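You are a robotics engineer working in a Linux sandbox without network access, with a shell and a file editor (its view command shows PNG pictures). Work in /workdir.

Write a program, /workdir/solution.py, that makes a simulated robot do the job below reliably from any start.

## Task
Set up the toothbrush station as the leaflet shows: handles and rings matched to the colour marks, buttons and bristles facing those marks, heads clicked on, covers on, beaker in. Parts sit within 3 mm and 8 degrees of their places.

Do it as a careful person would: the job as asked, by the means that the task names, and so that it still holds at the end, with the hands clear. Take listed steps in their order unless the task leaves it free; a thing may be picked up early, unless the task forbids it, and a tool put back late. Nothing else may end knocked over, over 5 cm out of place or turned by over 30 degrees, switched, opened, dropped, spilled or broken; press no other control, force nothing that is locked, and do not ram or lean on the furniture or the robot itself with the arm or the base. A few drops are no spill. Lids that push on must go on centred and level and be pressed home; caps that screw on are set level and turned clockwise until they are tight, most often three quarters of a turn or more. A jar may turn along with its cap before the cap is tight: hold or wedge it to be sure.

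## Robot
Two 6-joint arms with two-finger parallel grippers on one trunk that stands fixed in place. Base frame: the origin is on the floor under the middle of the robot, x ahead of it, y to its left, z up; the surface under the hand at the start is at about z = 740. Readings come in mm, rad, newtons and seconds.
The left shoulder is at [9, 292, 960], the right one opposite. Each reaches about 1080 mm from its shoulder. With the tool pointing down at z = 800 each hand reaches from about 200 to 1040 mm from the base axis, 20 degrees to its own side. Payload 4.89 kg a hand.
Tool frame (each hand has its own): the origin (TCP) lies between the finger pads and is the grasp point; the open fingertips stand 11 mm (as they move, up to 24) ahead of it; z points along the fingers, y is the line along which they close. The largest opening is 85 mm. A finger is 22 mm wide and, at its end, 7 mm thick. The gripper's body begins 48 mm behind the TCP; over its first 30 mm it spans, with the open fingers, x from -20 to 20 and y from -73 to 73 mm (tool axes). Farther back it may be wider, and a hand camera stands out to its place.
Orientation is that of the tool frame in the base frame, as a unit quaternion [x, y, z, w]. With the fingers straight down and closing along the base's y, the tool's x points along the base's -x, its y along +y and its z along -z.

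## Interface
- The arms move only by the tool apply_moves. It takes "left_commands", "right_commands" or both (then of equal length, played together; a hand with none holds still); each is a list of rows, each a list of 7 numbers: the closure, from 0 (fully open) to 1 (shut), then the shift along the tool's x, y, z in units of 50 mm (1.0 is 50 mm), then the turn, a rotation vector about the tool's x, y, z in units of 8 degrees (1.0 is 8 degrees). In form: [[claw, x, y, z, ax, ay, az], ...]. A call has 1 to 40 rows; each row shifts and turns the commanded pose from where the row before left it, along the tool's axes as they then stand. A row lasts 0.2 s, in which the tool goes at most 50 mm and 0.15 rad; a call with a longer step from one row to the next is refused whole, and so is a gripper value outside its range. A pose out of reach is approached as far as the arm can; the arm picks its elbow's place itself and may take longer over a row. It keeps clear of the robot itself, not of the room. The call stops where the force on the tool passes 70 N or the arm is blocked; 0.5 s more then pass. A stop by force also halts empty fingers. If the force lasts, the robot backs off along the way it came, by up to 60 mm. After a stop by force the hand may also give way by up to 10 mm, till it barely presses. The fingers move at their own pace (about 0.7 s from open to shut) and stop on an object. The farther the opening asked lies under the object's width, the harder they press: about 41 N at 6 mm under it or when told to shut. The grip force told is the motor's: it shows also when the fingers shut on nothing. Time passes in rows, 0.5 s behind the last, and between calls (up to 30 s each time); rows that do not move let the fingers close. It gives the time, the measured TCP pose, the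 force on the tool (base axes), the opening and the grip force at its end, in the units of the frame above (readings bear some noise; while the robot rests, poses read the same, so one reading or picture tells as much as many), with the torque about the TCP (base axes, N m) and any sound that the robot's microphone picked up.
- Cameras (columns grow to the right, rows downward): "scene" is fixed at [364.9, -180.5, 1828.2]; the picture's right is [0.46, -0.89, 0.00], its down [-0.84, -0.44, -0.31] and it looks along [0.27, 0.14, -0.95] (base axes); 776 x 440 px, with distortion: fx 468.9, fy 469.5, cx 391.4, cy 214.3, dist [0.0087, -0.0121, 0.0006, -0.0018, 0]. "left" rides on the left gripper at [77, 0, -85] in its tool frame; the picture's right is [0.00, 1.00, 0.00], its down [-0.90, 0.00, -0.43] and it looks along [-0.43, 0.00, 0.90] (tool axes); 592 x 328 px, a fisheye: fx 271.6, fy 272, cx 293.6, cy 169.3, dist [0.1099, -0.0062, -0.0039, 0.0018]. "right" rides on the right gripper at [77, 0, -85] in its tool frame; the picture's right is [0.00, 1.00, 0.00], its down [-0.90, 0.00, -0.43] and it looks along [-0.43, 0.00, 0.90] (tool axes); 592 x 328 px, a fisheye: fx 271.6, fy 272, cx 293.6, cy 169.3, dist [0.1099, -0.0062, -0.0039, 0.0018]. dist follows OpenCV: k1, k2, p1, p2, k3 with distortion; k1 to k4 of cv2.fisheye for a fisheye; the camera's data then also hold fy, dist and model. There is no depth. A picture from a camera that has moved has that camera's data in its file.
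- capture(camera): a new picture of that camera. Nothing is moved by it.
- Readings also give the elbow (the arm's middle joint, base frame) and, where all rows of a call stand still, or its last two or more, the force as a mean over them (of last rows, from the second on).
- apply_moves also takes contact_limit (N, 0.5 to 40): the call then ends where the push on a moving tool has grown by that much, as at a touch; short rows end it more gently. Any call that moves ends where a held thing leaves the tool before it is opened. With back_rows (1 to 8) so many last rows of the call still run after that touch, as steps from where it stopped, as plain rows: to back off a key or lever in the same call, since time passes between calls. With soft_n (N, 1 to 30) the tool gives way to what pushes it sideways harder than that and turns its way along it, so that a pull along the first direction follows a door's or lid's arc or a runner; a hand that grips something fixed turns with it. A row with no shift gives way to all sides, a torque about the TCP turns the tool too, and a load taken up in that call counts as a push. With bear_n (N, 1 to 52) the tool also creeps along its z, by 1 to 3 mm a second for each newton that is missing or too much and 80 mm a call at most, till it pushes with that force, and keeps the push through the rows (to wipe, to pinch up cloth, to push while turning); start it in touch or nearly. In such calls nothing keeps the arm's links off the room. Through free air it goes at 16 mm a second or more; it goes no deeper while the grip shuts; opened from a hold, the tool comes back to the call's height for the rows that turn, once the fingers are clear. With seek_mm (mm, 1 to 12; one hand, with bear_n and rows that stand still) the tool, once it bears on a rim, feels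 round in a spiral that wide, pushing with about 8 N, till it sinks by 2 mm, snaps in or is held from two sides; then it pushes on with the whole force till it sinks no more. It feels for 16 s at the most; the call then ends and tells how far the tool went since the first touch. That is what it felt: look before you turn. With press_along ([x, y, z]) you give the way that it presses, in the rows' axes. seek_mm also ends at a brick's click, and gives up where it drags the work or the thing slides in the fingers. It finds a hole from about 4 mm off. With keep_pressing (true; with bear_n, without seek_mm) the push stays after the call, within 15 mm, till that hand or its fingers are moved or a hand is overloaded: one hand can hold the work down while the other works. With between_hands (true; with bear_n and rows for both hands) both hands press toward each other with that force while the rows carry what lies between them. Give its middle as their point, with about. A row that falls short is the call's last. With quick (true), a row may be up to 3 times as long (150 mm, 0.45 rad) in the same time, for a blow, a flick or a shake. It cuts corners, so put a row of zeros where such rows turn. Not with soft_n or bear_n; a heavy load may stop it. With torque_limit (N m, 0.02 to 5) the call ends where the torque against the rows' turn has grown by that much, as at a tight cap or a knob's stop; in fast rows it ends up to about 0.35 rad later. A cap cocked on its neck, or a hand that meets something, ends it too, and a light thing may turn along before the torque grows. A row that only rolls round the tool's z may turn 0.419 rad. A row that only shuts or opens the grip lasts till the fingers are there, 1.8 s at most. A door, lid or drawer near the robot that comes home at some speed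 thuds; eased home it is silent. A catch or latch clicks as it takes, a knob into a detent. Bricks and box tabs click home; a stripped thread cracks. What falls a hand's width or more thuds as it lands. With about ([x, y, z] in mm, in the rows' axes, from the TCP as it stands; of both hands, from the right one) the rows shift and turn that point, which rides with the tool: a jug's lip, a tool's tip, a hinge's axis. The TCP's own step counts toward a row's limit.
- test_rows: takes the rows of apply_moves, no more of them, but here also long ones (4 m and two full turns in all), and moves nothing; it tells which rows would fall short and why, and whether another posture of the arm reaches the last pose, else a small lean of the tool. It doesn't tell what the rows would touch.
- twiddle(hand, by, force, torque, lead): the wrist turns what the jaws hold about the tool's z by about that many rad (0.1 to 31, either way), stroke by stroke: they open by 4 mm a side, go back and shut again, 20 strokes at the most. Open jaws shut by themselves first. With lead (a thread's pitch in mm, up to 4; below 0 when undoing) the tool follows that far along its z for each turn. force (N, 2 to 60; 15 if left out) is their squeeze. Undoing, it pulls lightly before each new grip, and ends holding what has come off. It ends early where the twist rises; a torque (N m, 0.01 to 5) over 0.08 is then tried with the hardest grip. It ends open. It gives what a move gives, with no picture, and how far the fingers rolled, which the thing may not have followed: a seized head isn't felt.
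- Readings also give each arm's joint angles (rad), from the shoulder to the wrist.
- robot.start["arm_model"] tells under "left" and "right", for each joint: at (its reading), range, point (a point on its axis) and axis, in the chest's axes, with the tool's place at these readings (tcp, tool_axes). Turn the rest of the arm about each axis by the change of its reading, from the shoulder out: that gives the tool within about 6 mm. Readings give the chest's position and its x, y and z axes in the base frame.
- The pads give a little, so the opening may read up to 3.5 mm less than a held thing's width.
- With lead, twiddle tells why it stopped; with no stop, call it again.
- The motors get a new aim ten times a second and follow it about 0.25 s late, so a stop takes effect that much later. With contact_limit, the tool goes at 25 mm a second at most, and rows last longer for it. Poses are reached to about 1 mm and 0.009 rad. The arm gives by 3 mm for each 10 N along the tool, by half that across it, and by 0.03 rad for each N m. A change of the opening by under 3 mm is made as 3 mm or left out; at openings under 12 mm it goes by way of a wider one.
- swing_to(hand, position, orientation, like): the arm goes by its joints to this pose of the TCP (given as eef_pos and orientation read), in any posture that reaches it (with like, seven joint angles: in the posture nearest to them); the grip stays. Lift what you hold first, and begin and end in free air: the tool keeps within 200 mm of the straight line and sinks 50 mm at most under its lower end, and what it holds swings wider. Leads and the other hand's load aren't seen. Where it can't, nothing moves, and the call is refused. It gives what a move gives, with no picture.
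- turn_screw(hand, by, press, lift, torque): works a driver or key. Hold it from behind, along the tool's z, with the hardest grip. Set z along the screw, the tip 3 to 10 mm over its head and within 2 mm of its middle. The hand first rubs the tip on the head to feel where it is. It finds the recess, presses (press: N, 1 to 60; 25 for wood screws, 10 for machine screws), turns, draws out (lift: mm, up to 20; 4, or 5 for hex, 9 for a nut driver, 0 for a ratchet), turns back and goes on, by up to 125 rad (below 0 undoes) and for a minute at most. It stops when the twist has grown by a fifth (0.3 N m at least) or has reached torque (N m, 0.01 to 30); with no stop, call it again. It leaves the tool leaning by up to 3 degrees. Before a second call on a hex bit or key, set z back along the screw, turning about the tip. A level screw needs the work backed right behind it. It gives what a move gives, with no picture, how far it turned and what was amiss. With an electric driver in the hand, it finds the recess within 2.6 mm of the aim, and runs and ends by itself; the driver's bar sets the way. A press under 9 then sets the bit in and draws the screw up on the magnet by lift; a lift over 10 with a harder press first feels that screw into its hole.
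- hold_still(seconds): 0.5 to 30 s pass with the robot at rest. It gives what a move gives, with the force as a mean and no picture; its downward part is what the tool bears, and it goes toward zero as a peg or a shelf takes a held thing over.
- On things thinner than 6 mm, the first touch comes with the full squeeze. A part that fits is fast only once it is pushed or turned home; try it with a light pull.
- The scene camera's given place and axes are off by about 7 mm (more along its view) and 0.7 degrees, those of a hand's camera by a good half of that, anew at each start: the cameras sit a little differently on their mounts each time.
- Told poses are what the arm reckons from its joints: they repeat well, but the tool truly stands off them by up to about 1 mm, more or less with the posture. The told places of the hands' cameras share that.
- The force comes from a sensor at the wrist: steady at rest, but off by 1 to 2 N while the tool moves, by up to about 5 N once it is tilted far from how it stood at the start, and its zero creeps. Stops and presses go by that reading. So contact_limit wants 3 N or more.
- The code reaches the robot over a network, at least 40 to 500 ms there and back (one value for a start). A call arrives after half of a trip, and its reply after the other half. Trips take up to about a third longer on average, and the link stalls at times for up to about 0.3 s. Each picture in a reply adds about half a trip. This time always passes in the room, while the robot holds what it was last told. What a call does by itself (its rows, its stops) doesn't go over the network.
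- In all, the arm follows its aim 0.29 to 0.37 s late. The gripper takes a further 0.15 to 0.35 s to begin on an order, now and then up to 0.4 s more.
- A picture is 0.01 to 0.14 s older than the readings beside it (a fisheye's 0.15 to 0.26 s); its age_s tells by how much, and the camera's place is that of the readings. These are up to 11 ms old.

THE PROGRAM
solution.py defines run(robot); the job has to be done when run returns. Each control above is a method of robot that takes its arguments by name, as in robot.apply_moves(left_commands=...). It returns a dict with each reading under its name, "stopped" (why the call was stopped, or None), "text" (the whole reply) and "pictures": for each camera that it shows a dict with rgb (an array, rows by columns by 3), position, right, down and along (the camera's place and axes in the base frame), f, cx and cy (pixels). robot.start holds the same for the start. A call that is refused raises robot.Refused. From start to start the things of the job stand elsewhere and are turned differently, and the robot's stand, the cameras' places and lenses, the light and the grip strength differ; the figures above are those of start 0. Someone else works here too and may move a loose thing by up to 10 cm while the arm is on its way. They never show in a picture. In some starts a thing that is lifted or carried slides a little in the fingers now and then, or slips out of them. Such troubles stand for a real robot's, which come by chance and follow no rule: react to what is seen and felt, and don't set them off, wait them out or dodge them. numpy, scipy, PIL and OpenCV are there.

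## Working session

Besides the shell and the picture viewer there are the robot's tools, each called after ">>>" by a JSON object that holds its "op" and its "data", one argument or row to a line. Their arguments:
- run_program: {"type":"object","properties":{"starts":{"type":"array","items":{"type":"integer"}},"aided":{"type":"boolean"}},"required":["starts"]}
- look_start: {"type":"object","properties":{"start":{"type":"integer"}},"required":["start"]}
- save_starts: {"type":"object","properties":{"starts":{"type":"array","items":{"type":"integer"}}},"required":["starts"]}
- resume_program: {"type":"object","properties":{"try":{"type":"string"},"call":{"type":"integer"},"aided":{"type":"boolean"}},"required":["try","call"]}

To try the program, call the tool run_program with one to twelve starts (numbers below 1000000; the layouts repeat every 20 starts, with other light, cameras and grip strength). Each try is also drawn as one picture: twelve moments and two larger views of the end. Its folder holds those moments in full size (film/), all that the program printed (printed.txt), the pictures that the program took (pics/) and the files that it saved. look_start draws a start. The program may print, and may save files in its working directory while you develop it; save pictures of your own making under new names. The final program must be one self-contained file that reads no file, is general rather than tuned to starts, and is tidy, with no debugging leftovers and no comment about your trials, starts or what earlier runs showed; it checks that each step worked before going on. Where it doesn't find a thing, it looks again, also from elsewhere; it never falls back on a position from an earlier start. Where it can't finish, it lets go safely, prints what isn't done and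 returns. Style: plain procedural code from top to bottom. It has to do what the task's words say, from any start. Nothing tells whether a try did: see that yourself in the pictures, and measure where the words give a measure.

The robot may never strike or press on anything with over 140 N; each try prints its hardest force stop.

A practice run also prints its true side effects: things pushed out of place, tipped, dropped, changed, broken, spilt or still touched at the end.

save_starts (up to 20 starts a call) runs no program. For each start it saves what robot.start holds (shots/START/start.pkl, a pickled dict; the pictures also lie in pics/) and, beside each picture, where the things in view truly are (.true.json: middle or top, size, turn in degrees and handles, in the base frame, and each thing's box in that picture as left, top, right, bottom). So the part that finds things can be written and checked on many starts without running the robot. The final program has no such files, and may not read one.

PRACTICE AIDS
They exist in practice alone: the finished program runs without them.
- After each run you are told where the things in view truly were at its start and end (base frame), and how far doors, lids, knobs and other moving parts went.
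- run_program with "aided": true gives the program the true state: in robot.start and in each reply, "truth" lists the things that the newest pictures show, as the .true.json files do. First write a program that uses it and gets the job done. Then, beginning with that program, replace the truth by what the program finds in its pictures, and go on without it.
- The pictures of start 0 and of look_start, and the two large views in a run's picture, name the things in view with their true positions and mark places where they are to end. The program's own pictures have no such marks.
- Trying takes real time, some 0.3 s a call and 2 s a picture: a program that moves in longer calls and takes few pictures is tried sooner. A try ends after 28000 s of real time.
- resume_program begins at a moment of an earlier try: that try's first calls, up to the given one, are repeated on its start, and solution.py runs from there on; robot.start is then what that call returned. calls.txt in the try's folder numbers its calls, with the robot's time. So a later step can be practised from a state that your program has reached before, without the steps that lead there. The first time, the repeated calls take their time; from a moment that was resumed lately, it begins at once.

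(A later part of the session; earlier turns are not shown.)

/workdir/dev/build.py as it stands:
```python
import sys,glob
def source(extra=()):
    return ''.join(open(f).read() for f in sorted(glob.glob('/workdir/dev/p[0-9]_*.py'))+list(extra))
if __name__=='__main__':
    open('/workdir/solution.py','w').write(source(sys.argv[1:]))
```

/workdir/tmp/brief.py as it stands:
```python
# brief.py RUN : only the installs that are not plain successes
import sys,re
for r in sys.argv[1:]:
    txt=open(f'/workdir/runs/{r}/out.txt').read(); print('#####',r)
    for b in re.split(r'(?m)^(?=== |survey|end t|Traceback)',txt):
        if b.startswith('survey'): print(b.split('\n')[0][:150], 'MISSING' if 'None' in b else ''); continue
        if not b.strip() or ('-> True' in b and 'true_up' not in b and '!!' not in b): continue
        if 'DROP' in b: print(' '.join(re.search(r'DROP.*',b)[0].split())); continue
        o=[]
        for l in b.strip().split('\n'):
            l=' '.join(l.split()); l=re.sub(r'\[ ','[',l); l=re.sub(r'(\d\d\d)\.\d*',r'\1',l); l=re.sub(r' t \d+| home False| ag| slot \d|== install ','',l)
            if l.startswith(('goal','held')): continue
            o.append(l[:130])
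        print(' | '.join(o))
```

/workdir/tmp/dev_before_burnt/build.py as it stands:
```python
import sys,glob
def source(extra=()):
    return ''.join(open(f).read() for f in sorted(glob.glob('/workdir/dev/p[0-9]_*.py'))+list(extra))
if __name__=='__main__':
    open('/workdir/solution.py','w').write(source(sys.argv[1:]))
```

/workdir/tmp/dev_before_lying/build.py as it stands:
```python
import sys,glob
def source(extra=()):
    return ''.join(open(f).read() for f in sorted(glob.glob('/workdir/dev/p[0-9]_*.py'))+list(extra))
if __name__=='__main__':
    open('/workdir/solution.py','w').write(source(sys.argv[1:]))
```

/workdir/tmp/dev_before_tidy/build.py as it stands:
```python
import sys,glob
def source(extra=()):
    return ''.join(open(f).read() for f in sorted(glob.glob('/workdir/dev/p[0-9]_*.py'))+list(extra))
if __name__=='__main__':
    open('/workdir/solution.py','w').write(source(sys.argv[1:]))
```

```bash
cd /workdir && python3 tmp/brief.py 030_start63 030_start68 030_start62 030_start64 030_start66 | cut -c1-420
```

```text
##### 030_start63
survey True mount {'left': array([-1.5, -0.7, -0.2,  0.1,  0.3, -0.2]), 'right': array([ 1.3,  2.4, -0.7, -0.2,  0.1,  0.1])} 
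handle green call 47.10 [640 311 740 ] left | check #24 3 0.65 button 1.2 | pick #28 [-0.2 -0.2 118] w 26.70 45.70 [0, 0, 0] clear 41.93 | !! call 65 bring_over [640 312 993] F [0.2 0.1 0.5] w 18.10 stopped in row 4 (left hand): the held thing left the tool; the comman | put_down #28 None None tooltilt 0 | -> False
== look_again #88 call 202 missing []
head call 428 [667 -195 748 ] right | check #189 3 0.58 | pick #193 [-0.7 0.5 32.3] w 12.70 46.60 [22, 22, 0] clear 8.90 | lowered #197 True 14.51 pecks 1 | press 28 True F 21.20 z 913 | placed #202 [-0.8 -0.3 1. ] twist -5.2 | -> False home True
head call 465 [543 122 882 ] left | check #205 3 0.76 | pick #209 [-0.4 0.1 31.6] w 12.70 46.70 [22, 22, 0] clear 24.00 | true_up | placed #214 [-1.7 0.8 0.5] twist -2.5 | -> True home True
cover call 700 [812 -198 740 ] right | check #303 3 0.54 | pick #307 [-0.2 0.1 74.4] w 26.00 26.10 [0, 0, 0] clear 28.95 | !! call 717 bring_over [705 -99.9 1064] F [1.3 0.4 0. ] w 21.60 stopped in row 12 (right hand): the held thing left the tool; the  | put_down #307 None None tooltilt 0 | -> False
== look_again #319 call 745 missing []
cover call 745 [722 -95. 749] right LYING | check #322 3 0.71 | pick #326 [-10.2 -0.6 20.6] w 26.50 26.40 [180, 20, 15] clear 12.42 | put_down #327 [497 -366 753] True tooltilt 20 | -> False
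cover call 766 [497 -366 753] right LYING | check #330 3 0.56 | pick #334 [35.6 0. 55.6] w 26.00 26.60 [0, -44, 55] clear 23.45 | !! call 783 put_down [534 -313 1064] F [-0.2 -0.7 3. ] w 21.60 stopped in row 21 (right hand): the held thing left the tool; the c | put_down #334 None None tooltilt 42 | -> False
== look_again #346 call 811 missing []
cover call 811 [792 -482 752] right LYING | check #349 3 0.69 | pick #353 [34.9 0.4 56. ] w 26.50 25.90 [0, -45, 55] clear 23.60 | put_down #354 [756 -420 740] False tooltilt 44 | -> False
end calls 912 real 2131 cpu 264
##### 030_start68
survey True mount {'left': array([-0.7, -1.1, -7.5,  0. , -0.5,  0.1]), 'right': array([ 1.8, -4.1,  5.7,  0.1, -0.1,  0.2])} 
handle green call 84 [529 198 740 ] left | check #40 3 0.64 button 0.6 | pick #44 [-1.1 -0. 118] w 26.90 47.50 [180, 180, 0] clear 49.00 | !! call 101 bring_over [545 143 1065] F [0. 0.1 0.5] w 17.90 stopped in row 8 (left hand): the held thing left the tool; the comma | put_down #44 None None tooltilt 0 | -> False
== look_again #88 call 202 missing []
ring green call 348 [592 225 740 ] left | check #155 3 0.58 | pick #157 None w 32.60 0.10 None [0, 180, 0] clear 29.63 | -> False
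head call 397 [688 -241 748 ] right | check #176 3 0.53 | pick #180 [-0.1 -0.8 31.8] w 12.80 47.40 [158, 158, 0] clear 8.90 | lowered #184 True 15.00 pecks 1 | press 28 False F 26.70 z 919 | press 35 True F 35.30 z 913 | placed #189 [-0.1 1.2 0.8] twist -6.9 | -> False home True
head call 435 [530 26.7 881] left | check #192 3 0.65 | pick #196 [-0.7 -0. 31.1] w 12.80 48.10 [158, 158, 0] clear 28.50 | true_up | placed #201 [-1.8 -0.8 0.2] twist 2.4 | -> True home True
cover call 579 [800 -315 740 ] right | check #252 3 0.54 | pick #256 [-0. -0.1 74.6] w 25.60 18.80 [0, 0, 0] clear 35.67 | !! call 596 bring_over [784 -295 1064] F [0.4 -0.2 1.2] w 21.80 stopped in row 9 (right hand): the held thing left the tool; the c | put_down #256 None None tooltilt 0 | -> False
== look_again #323 call 760 missing []
cover call 760 [785 -323 752] right LYING | check #326 3 0.60 | pick #330 [35.1 0.1 55.8] w 25.90 18.20 [0, -45, 55] clear 23.62 | put_down #331 [756 -395 740 ] False tooltilt 44 | -> False
cover call 781 [756 -395 740 ] right | check #334 3 0.56 | pick #338 [-1.3 0.1 75.3] w 25.90 18.70 [45, 0, 0] clear 27.83 | !! call 799 bring_over [751 -388 1064] F [0.4 -0.4 1.2] w 21.80 stopped in row 8 (right hand): the held thing left the tool; the c | put_down #338 None None tooltilt 0 | -> False
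== look_again #350 call 827 missing []
cover call 827 [821 -394 753] right LYING | check #353 3 0.66 | pick #357 [55. 0.2 11.9] w 26.20 18.00 [0, 0, 55] clear 36.85 | put_down #358 [766 -437 753] True tooltilt 1 | -> False
cover call 848 [766 -437 753] right LYING | check #361 3 0.58 | pick #365 [34.5 0.1 55.9] w 25.60 18.90 [0, -45, 55] clear 23.40 | !! call 865 put_down [763 -416 908] F [-0.4 0.8 -0.4] w 21.80 stopped in row 5 (right hand): the held thing left the tool; the com | put_down #365 None None tooltilt 45 | -> False
== look_again #377 call 893 missing []
cover call 893 [772 -475 751 ] right LYING | check #380 3 0.59 | pick #384 [35.8 -0.1 54.8] w 26.20 18.20 [0, -44, 55] clear 23.68 | put_down #385 [752 -412 740 ] False tooltilt 45 | -> False
cover call 914 [752 -412 740 ] right | check #388 3 0.54 | pick #392 [0.1 -0.3 75.4] w 25.90 18.90 [90, 0, 0] clear 27.85 | !! call 932 bring_over [613 -130 1064 ] F [0. -0.3 1.1] w 21.80 stopped in row 17 (right hand): the held thing left the tool; the  | put_down #392 None None tooltilt 0 | -> False
== look_again #404 call 960 missing []
cover call 960 [651 -216 760] right LYING | check #407 3 0.54 | pick #411 [35.6 0. 55.7] w 25.60 18.50 [0, -44, 55] clear 4.84 | put_down #412 [756 -396 740] False tooltilt 45 | -> False
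end calls 1068 real 2368 cpu 326
##### 030_start62
survey True mount {'left': array([-1. ,  2.3, -3.9, -0. ,  0.6,  0.4]), 'right': array([0.6, 2.8, 1.7, 0.3, 0.4, 0.2])} 
end calls 742 real 1786 cpu 198
##### 030_start64
survey True mount {'left': array([ 1.3, -1.6, -1.8, -0. ,  0.5, -0.4]), 'right': array([-2.7,  1.4,  2.3, -0.1,  0.2,  0.2])} 
== look_again #209 call 474 missing []
end calls 740 real 1718 cpu 227
##### 030_start66
survey True mount {'left': array([-1.2,  0.5,  6.5,  0.2, -0.1, -0.2]), 'right': array([-0.2,  0.7, -3.9, -0.4,  0.7,  0.3])} 
ring green call 232 [888 242 740 ] left | check #105 3 0.65 | pick #107 None w 32.80 0.20 None [0, 0, 0] clear 17.75 | -> False
end calls 742 real 1929 cpu 205
```

```bash
cd /workdir && python3 dev/build.py && wc solution.py && python3 tmp/lint.py; grep -n -i "dbg\|debug\|open(\|truth\|pickle" solution.py | head; sed -n 1,420p solution.py
```

```text
 1606  9724 76292 solution.py
unused top ['run']
move unused [] undefined ['step', 'rest'] shadows []
1607 lines; >120: 0 >130: 0
"""Sets up the toothbrush station with the two hand cameras.

The hands survey the table and calibrate their cameras on the base. Then, kind by kind in the leaflet's order, each part
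is looked at closely, gripped, carried to its place, felt into its fit, let go and inspected. What slipped, fell or was
moved is found again, stood up if it lies, and put in place anew. Lengths are in mm and angles in degrees; a pose is a
pair of a place and a matrix of axes.
"""
import itertools

import cv2
import numpy as np
from scipy import ndimage
from scipy.optimize import linear_sum_assignment
from scipy.spatial.transform import Rotation

TABLE = 740.0
TRAVEL_HEIGHT = 1065.0
LOOK_HEIGHT = 1015.0
UP = np.array([0.0, 0.0, 1.0])
FINGERS_DOWN = np.diag([-1.0, 1.0, -1.0])
SIDE = {"left": 1, "right": -1}
CAMERA_AT = np.array([77.0, 0.0, -85.0])
CAMERA_AXES = Rotation.from_euler("YZ", [-25.5, 90], degrees=True).as_matrix()

state = {}


# ---------------------------------------------------------------- geometry

def unit(v):
    return v / (np.linalg.norm(v, axis=-1, keepdims=True) + 1e-12)


def wrap(degrees):
    return (degrees + 180) % 360 - 180


def turn(rotation_vector):
    """The matrix of a rotation vector in degrees."""
    return Rotation.from_rotvec(rotation_vector, degrees=True).as_matrix()


def turn_of(matrix):
    return Rotation.from_matrix(matrix).as_rotvec(degrees=True)


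def yaw_of(matrix):
    return np.degrees(np.arctan2(-matrix[0, 1], matrix[1, 1]))


def tilt_of(matrix):
    return np.degrees(np.arccos(min(1.0, abs(matrix[2, 2]))))


def pointing_down(yaw, pitch=0.0):
    """Tool axes: the camera looks along the heading yaw, the fingers lean that way by pitch."""
    return turn([0, 0, yaw]) @ turn([0, -pitch, 0]) @ FINGERS_DOWN


def at_height(place, z):
    return np.array([place[0], place[1], z], float)


# ---------------------------------------------------------------- the arms

def tool_pose(hand):
    reading = state["reading"]
    return np.array(reading[hand + "_eef_pos"], float), Rotation.from_quat(reading[hand + "_orientation"]).as_matrix()


def posture(hand, place, axes):
    """For a tool pose: the arm's heading, its stretch (817 mm at most) and its wrist roll (175 degrees at most)."""
    wrist = place - 242 * axes[:, 2] - state["shoulder"][hand]
    heading = np.arctan2(wrist[1], wrist[0]) + SIDE[hand] * np.arcsin(min(1.0, 133.3 / np.hypot(*wrist[:2])))
    across = np.array([-np.sin(heading), np.cos(heading), 0.0])
    link = unit(np.cross(axes[:, 2], across))
    bend = wrist - 99.7 * link
    stretch = np.linalg.norm(bend - across * (bend @ across))
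    return np.degrees(heading), stretch, np.degrees(np.arctan2(link @ -axes[:, 1], link @ -axes[:, 0]))


def arm_points(hand, place, axes):
    """For a tool pose: points along the middle of the arm, from the wrist back to the elbow."""
    heading, stretch, _ = posture(hand, place, axes)
    across, shoulder = turn([0, 0, heading])[:, 1], state["shoulder"][hand]
    wrist = place - 242 * axes[:, 2]
    bend = wrist - 99.7 * unit(np.cross(axes[:, 2], across))
    forearm_end = bend + SIDE[hand] * 133.3 * across
    raised = np.degrees(np.arccos(min(1.0, (425 ** 2 + stretch ** 2 - 392 ** 2) / (2 * 425 * stretch))))
    elbow = shoulder + 425 * turn(-raised * across) @ unit(forearm_end - shoulder)
    return np.vstack([wrist, bend, (bend + forearm_end) / 2, np.linspace(forearm_end, elbow, 8)])


def in_reach(hand, place, axes, longest=808, roll=166):
    _, stretch, wrist_roll = posture(hand, place, axes)
    return stretch <= longest and abs(wrist_roll) <= roll


def leaned(hand, place, axes):
    """The tool axes, leaned outward as far as it takes to reach the place."""
    for _ in range(120):
        heading, stretch, _ = posture(hand, place, axes)
        if stretch <= 810:
            break
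        axes = turn(turn([0, 0, heading]) @ [0, -0.3, 0]) @ axes
    return axes


def lean_and_yaw(hand, place, axes):
    """Splits the tool axes into a lean and a yaw that is unwound as the wrist is."""
    back = -axes[:, 2]
    lean = unit(np.cross(UP, back)) * np.degrees(np.arccos(np.clip(back[2], -1, 1)))
    heading, _, roll = posture(hand, place, axes)
    return lean, heading + roll + wrap(yaw_of(turn(-lean) @ axes) - heading - roll)


def path(hand, start, goals, step):
    """Poses from the start through the goals, one for each row."""
    poses = []
    for goal in goals:
        (lean0, yaw0), (lean1, yaw1) = lean_and_yaw(hand, *start), lean_and_yaw(hand, *goal)
        swing = np.hypot(np.linalg.norm(lean1 - lean0), yaw1 - yaw0)
        count = int(max(1, np.ceil(np.linalg.norm(goal[0] - start[0]) / step), np.ceil(swing / 7.5)))
        for share in np.arange(1, count + 1) / count:
            place = start[0] + share * (goal[0] - start[0])
            axes = turn(lean0 + share * (lean1 - lean0)) @ pointing_down(yaw0 + share * (yaw1 - yaw0))
            poses.append((place, leaned(hand, place, axes)))
        start = goal
    return poses


def closure(hand):
    return float(np.clip(1 - state["opening"][hand] / 85, 0, 1))


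def play(robot, hand, rows, **options):
    """Plays the rows; returns why they were stopped, if they were."""
    for first in range(0, len(rows), 40):
        state["reading"] = robot.apply_moves(**{hand + "_commands": rows[first:first + 40]}, **options)
        state["snapped"] |= "snap" in str(state["reading"].get("heard"))
        if state["reading"]["stopped"]:
            break
    return state["reading"]["stopped"]


def move(robot, hand, *goals, step=45.0, rest=3, **options):
    """Moves the tool through the goals (place, axes) and lets it come to rest."""
    place, axes = tool_pose(hand)
    rows = []
    for next_place, next_axes in path(hand, (place, axes), goals, step):
        swing = turn_of(axes.T @ next_axes)
        count = int(np.linalg.norm(swing) // 8.4) + 1
        for _ in range(count):
            shift = axes.T @ (next_place - place)
            rows.append([closure(hand), *(shift / 50 / count).tolist(), *(swing / 8 / count).tolist()])
            axes = axes @ turn(swing / count)
        place = next_place
    return play(robot, hand, rows + [[closure(hand), 0, 0, 0, 0, 0, 0]] * rest, **options)


def set_fingers(robot, hand, opening):
    state["opening"][hand] = opening
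    play(robot, hand, [[closure(hand), 0, 0, 0, 0, 0, 0]])
    return state["reading"][hand + "_gripper_width"]


def finger_reach(opening):
    """How far the fingertips stand ahead of the TCP."""
    return np.sqrt(57.15 ** 2 - (opening / 2 - 5.4) ** 2) - 32.4


def viewing_pose(hand, target, height, yaw, pitch):
    """The tool pose at this height from which the camera looks at the target, leaned outward if the arm needs that."""
    outward = turn([0, 0, posture(hand, target, FINGERS_DOWN)[0]]) @ [0, -1, 0]
    for lean in range(0, 28, 3):
        axes = turn(outward * lean) @ pointing_down(yaw, pitch)
        line, camera = axes @ CAMERA_AXES[:, 2], axes @ CAMERA_AT
        place = target + line * (height + camera[2] - target[2]) / line[2] - camera
        place = np.clip(place, [340, -600, 0], [940, 650, height])
        if posture(hand, place, axes)[1] <= 810:
            break
    return place, axes


def start_up(robot):
    chest = np.array(robot.start["chest position"])
    state.update(reading=robot.start, opening={hand: 85.0 for hand in SIDE},
                 shoulder={hand: chest + robot.start["arm_model"][hand]["point"][0] for hand in SIDE},
                 mount={hand: np.zeros(6) for hand in SIDE}, gains={hand: np.ones(3) for hand in SIDE},
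                 parked=set(), things=[], marks=[], holding=None, snapped=False)
    for hand in SIDE:
        balance_colours(make_view(hand, robot.start["pictures"][hand], tool_pose(hand), 85.0))


# ---------------------------------------------------------------- pictures

def look(robot, hand):
    """A view: a picture of the hand's camera with all that is needed to measure in it."""
    picture = robot.capture(camera=hand)["pictures"][hand]
    return make_view(hand, picture, tool_pose(hand), state["reading"][hand + "_gripper_width"])


def make_view(hand, picture, tool, opening):
    rgb = np.float32(picture["rgb"])
    rgb += np.minimum(rgb, 1.7 * (255 - rgb)) * np.float32(state["gains"][hand] - 1)
    view = {"hand": hand, "tool": tool, "opening": opening, "rgb": rgb, "maps": {},
            "dist": np.array(picture["dist"], float), "focal": np.array([picture["f"], picture["fy"]]),
            "middle": np.array([picture["cx"], picture["cy"]])}
    return mounted(view)


def balance_colours(view):
    """Notes the gains that give the table its usual blue in this camera, judging by where it does not glare."""
    grid = grid_over((350.0, 850.0, -450.0, 500.0), 8.0)
    pixels = project(view, np.dstack([grid, np.full(grid.shape[:2], TABLE)]))
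    colours = sample(view["rgb"], pixels)[sample(view["free"], pixels) > 0.99] + 1
    matt = colours[np.argsort(colours.sum(axis=1))[len(colours) // 10:len(colours) // 2]]
    state["gains"][view["hand"]] = np.clip([0.79, 1.0, 1.2] / np.median(matt / matt[:, 1:2], axis=0), 0.8, 1.25)


def shifted(view, mount):
    """The view with its camera shifted (mm) and turned (degrees) from its nominal place on the tool."""
    place, axes = joined(view["tool"], (CAMERA_AT, CAMERA_AXES))
    return dict(view, place=place + axes @ mount[:3], axes=axes @ turn(mount[3:]))


def mounted(view):
    """The view with the measured mount of its camera, and with a mask of what the fingers leave free."""
    view = shifted(view, state["mount"][view["hand"]])
    free = np.ones(view["rgb"].shape[:2], np.uint8)
    place, axes = view["tool"]
    for points in finger_blocks(view["opening"]):
        cv2.fillConvexPoly(free, cv2.convexHull(project(view, place + points @ axes.T).round().astype(np.int32)), 0)
    return dict(view, free=cv2.erode(free, np.ones((3, 3), np.uint8)).astype(np.float32))


def finger_blocks(opening):
    """The corners of convex blocks that make up both fingers, in the tool frame."""
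    y, z = opening / 2, finger_reach(opening)
    blocks = [(11, [(y, z), (y + 7.5, z), (y + 12, z - 14), (y + 22, z - 40), (y, z - 40)]),
              (19.5, [(y + 1, z - 42), (y + 5, z - 37), (y + 12, z - 37), (y + 28, z - 42), (y + 34, z - 52),
                      (62, -48), (62, -75), (6, -75)])]
    return [np.array([(x, side * b, c) for x in (-half, half) for b, c in corners])
            for half, corners in blocks for side in (-1, 1)]


def project(view, points):
    """Pixels of points in the base frame, through the fisheye."""
    q = (points - view["place"]) @ view["axes"]
    radius = np.hypot(q[..., 0], q[..., 1]) + 1e-9
    angle = np.arctan2(radius, q[..., 2])
    bent = angle * np.polyval([*view["dist"][::-1], 1], angle ** 2)
    return q[..., :2] * (bent / radius)[..., None] * view["focal"] + view["middle"]


def sample(image, pixels):
    """The image's values at the pixels; 0 outside it."""
    flat = pixels.reshape(-1, 2).astype(np.float32)
    rows = np.resize(flat, (len(flat) // 1000 + 1, 1000, 2))
    values = cv2.remap(image, rows, None, cv2.INTER_LINEAR)
    return values.reshape(-1, *image.shape[2:])[:len(flat)].reshape(*pixels.shape[:-1], *image.shape[2:])


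# Each paint's hue, the spread of its hue and the saturation that it has at least.
PAINTS = {"green": (135, 32, 0.2), "orange": (21, 22, 0.42), "purple": (268, 32, 0.2), "pink": (338, 28, 0.12),
          "teal": (182, 17, 0.45), "table": (211, 19, 0.14), "wood": (33, 20, 0.2)}
COLOURS = ("green", "orange", "purple", "pink")
UNPAINTED = ("any", "clear", "shaded")


def paint_map(view, paint):
    """How well each pixel matches the paint, from 0 to 1."""
    maps = view["maps"]
    if not maps:
        smooth = cv2.GaussianBlur(view["rgb"], (0, 0), 0.6) / 255
        hue, saturation, value = cv2.split(cv2.cvtColor(smooth, cv2.COLOR_RGB2HSV))
        maps["burnt"] = np.clip((view["rgb"][..., 0] - 240) / 12, 0, 1)
        hue *= 1 - 0.55 * maps["burnt"] * (hue < 70)  # Overexposure turns orange into yellow.
        for name, (middle, spread, least) in PAINTS.items():
            maps[name] = (np.clip(2.5 * (1 - abs(wrap(hue - middle)) / spread), 0, 1)
                          * np.clip(0.5 + (saturation - least) / min(0.16, 0.8 * least), 0, 1)
                          * np.clip(value * 25 - 0.8, 0, 1))
        maps["coloured"] = np.max([maps[name] for name in COLOURS], axis=0)
        maps["white"] = view["rgb"].min(axis=2) / 255
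        maps["dark"] = 1 - value
    return maps[paint]


# ---------------------------------------------------------------- shapes
# A solid is a list of convex pieces (paint, points); later pieces hide earlier ones. Its origin is the middle of
# its foot, and its front (button, bristles, colour marks) faces -y.

SOCKETS = (-115.0, -60.0, -5.0, 50.0)
SOCKET_PLAY = 9.5
SEAT = 110.0
BASE_TOP = 34.0
PEGS = (-82.5, -27.5, 27.5, 82.5)
RACK_TOP = 8.0


def rim(z, a, b=None, power=2.0, x=0.0, y=0.0):
    """Points on a level ellipse, or on a rounded box if the power is higher."""
    angles = np.linspace(0, 2 * np.pi, 48, endpoint=False)
    flat = np.c_[np.cos(angles), np.sin(angles)]
    flat = np.sign(flat) * abs(flat) ** (2 / power) * [a, b or a] + [x, y]
    return np.c_[flat, np.full(len(flat), z)]


def box(xs, ys, zs):
    return np.array([(x, y, z) for x in xs for y in ys for z in zs], float)


def cone(*levels):
    return np.vstack([rim(z, radius) for z, radius in levels])


def disc(z, radius, *ys):
    """An upright disc that faces the front."""
    return np.vstack([rim(y, radius, y=z)[:, [0, 2, 1]] for y in ys])


def base_solid(marks):
    return ([("white", box((-150, 150), (-45, 45), (2, BASE_TOP))), ("dark", rim(BASE_TOP, 26.3, x=SEAT))]
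            + [("dark", box((x - 16.2, x + 16.2), (-14.2, 14.2), [BASE_TOP])) for x in SOCKETS]
            + [(colour, box((x - 16.3, x + 16.3), (-38.3, -23.5), [BASE_TOP])) for colour, x in zip(marks, SOCKETS)])


def handle_solid(colour):
    return [(colour, np.vstack([rim(z, 15.3, 13.5, 3.3) for z in (0.5, 117.5)])),
            ("white", cone((118, 6.6), (127.5, 6.6))), ("any", cone((127.5, 2), (148.5, 2)))]


def ring_solid(colour):
    return [(colour, cone((0.5, 10.9), (8.5, 10.9))), ("any", rim(8.3, 7.4))]


HEAD = [("white", cone((0.5, 6.55), (25.2, 6.55), (42, 3.65))), ("white", cone((42, 3.65), (58, 3.3))),
        ("white", disc(64.2, 5.1, -8.3, -2)), ("white", np.vstack([disc(64.2, 6.6, -2, 1.2), disc(64.2, 5.6, 3)]))]
COVER = [("clear", cone((0, 12.9), (79, 12.9))), ("white", cone((78.6, 13.25), (83.1, 13.25), (85.3, 11.7))),
         ("any", rim(85.3, 11.7))]
BEAKER = [("teal", cone((0.8, 25.1), (82, 29.1))), ("any", rim(82, 27.2))]
RACK = [("white", box((-104.7, 104.7), (-27, 27), (5, RACK_TOP)))]


def solid_of(kind, colour):
    return {"handle": handle_solid(colour), "ring": ring_solid(colour),
            "head": HEAD, "cover": COVER, "beaker": BEAKER}[kind]


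def in_any_light(solid):
    """The solid as it may show from close by: white in the gripper's shadow, light colours burnt out."""
    looks = {"white": "shaded", "pink": "pink or burnt", "orange": "orange or burnt"}
    return [(looks.get(paint, paint), points) for paint, points in solid]


def points_of(solid):
    return np.vstack([points for _, points in solid])


def length_of(solid):
    return points_of(solid)[:, 2].max()


def middle_of(solid, pose):
    return placed(pose, UP * length_of(solid) / 2)


def placed(pose, points):
    return pose[0] + np.asarray(points, float) @ pose[1].T


def relative(frame, pose):
    return (pose[0] - frame[0]) @ frame[1], frame[1].T @ pose[1]


def joined(frame, pose):
    return placed(frame, pose[0]), frame[1] @ pose[1]


def inverse(pose):
    return relative(pose, (np.zeros(3), np.eye(3)))


def upright(place, yaw=0.0, z=TABLE):
    return at_height(place, z), turn([0, 0, yaw])


def laid(frame, solid, roll=0.0):
    """The pose of a solid that lies with its middle at the frame's origin and its top toward the frame's x."""
    return joined(frame, (np.array([-length_of(solid) / 2, 0, 0]), turn([0, 90, 0]) @ turn([0, 0, roll])))


def is_lying(pose):
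    return tilt_of(pose[1]) > 30


def heading_of(pose):
    """The way in which the top of a lying solid points."""
    return np.degrees(np.arctan2(pose[1][1, 2], pose[1][0, 2]))


def nudged(pose, frame, change):
    """The pose, shifted (mm) and turned (degrees) along and about the axes of the frame."""
    swing = turn(frame[1] @ change[3:6])
    return placed(frame, change[:3]) + swing @ (pose[0] - frame[0]), swing @ pose[1]


# ---------------------------------------------------------------- fitting solids to pictures

def silhouette(view, solid, pose):
    """For each piece: its paint, points of its visible outline, their pixels and the outward directions there."""
    hulls = []
    for paint, points in solid:
        seen = (placed(pose, points) - view["place"]) @ view["axes"]
        if seen[:, 2].min() < 10:
            return []
        if np.ptp(points[:, 2]) == 0 and (view["place"] - placed(pose, points[0])) @ pose[1][:, 2] < 0:
            continue
        flat = (seen[:, :2] / seen[:, 2:] * view["focal"]).astype(np.float32)
        corners = cv2.convexHull(flat, returnPoints=False).ravel()
```

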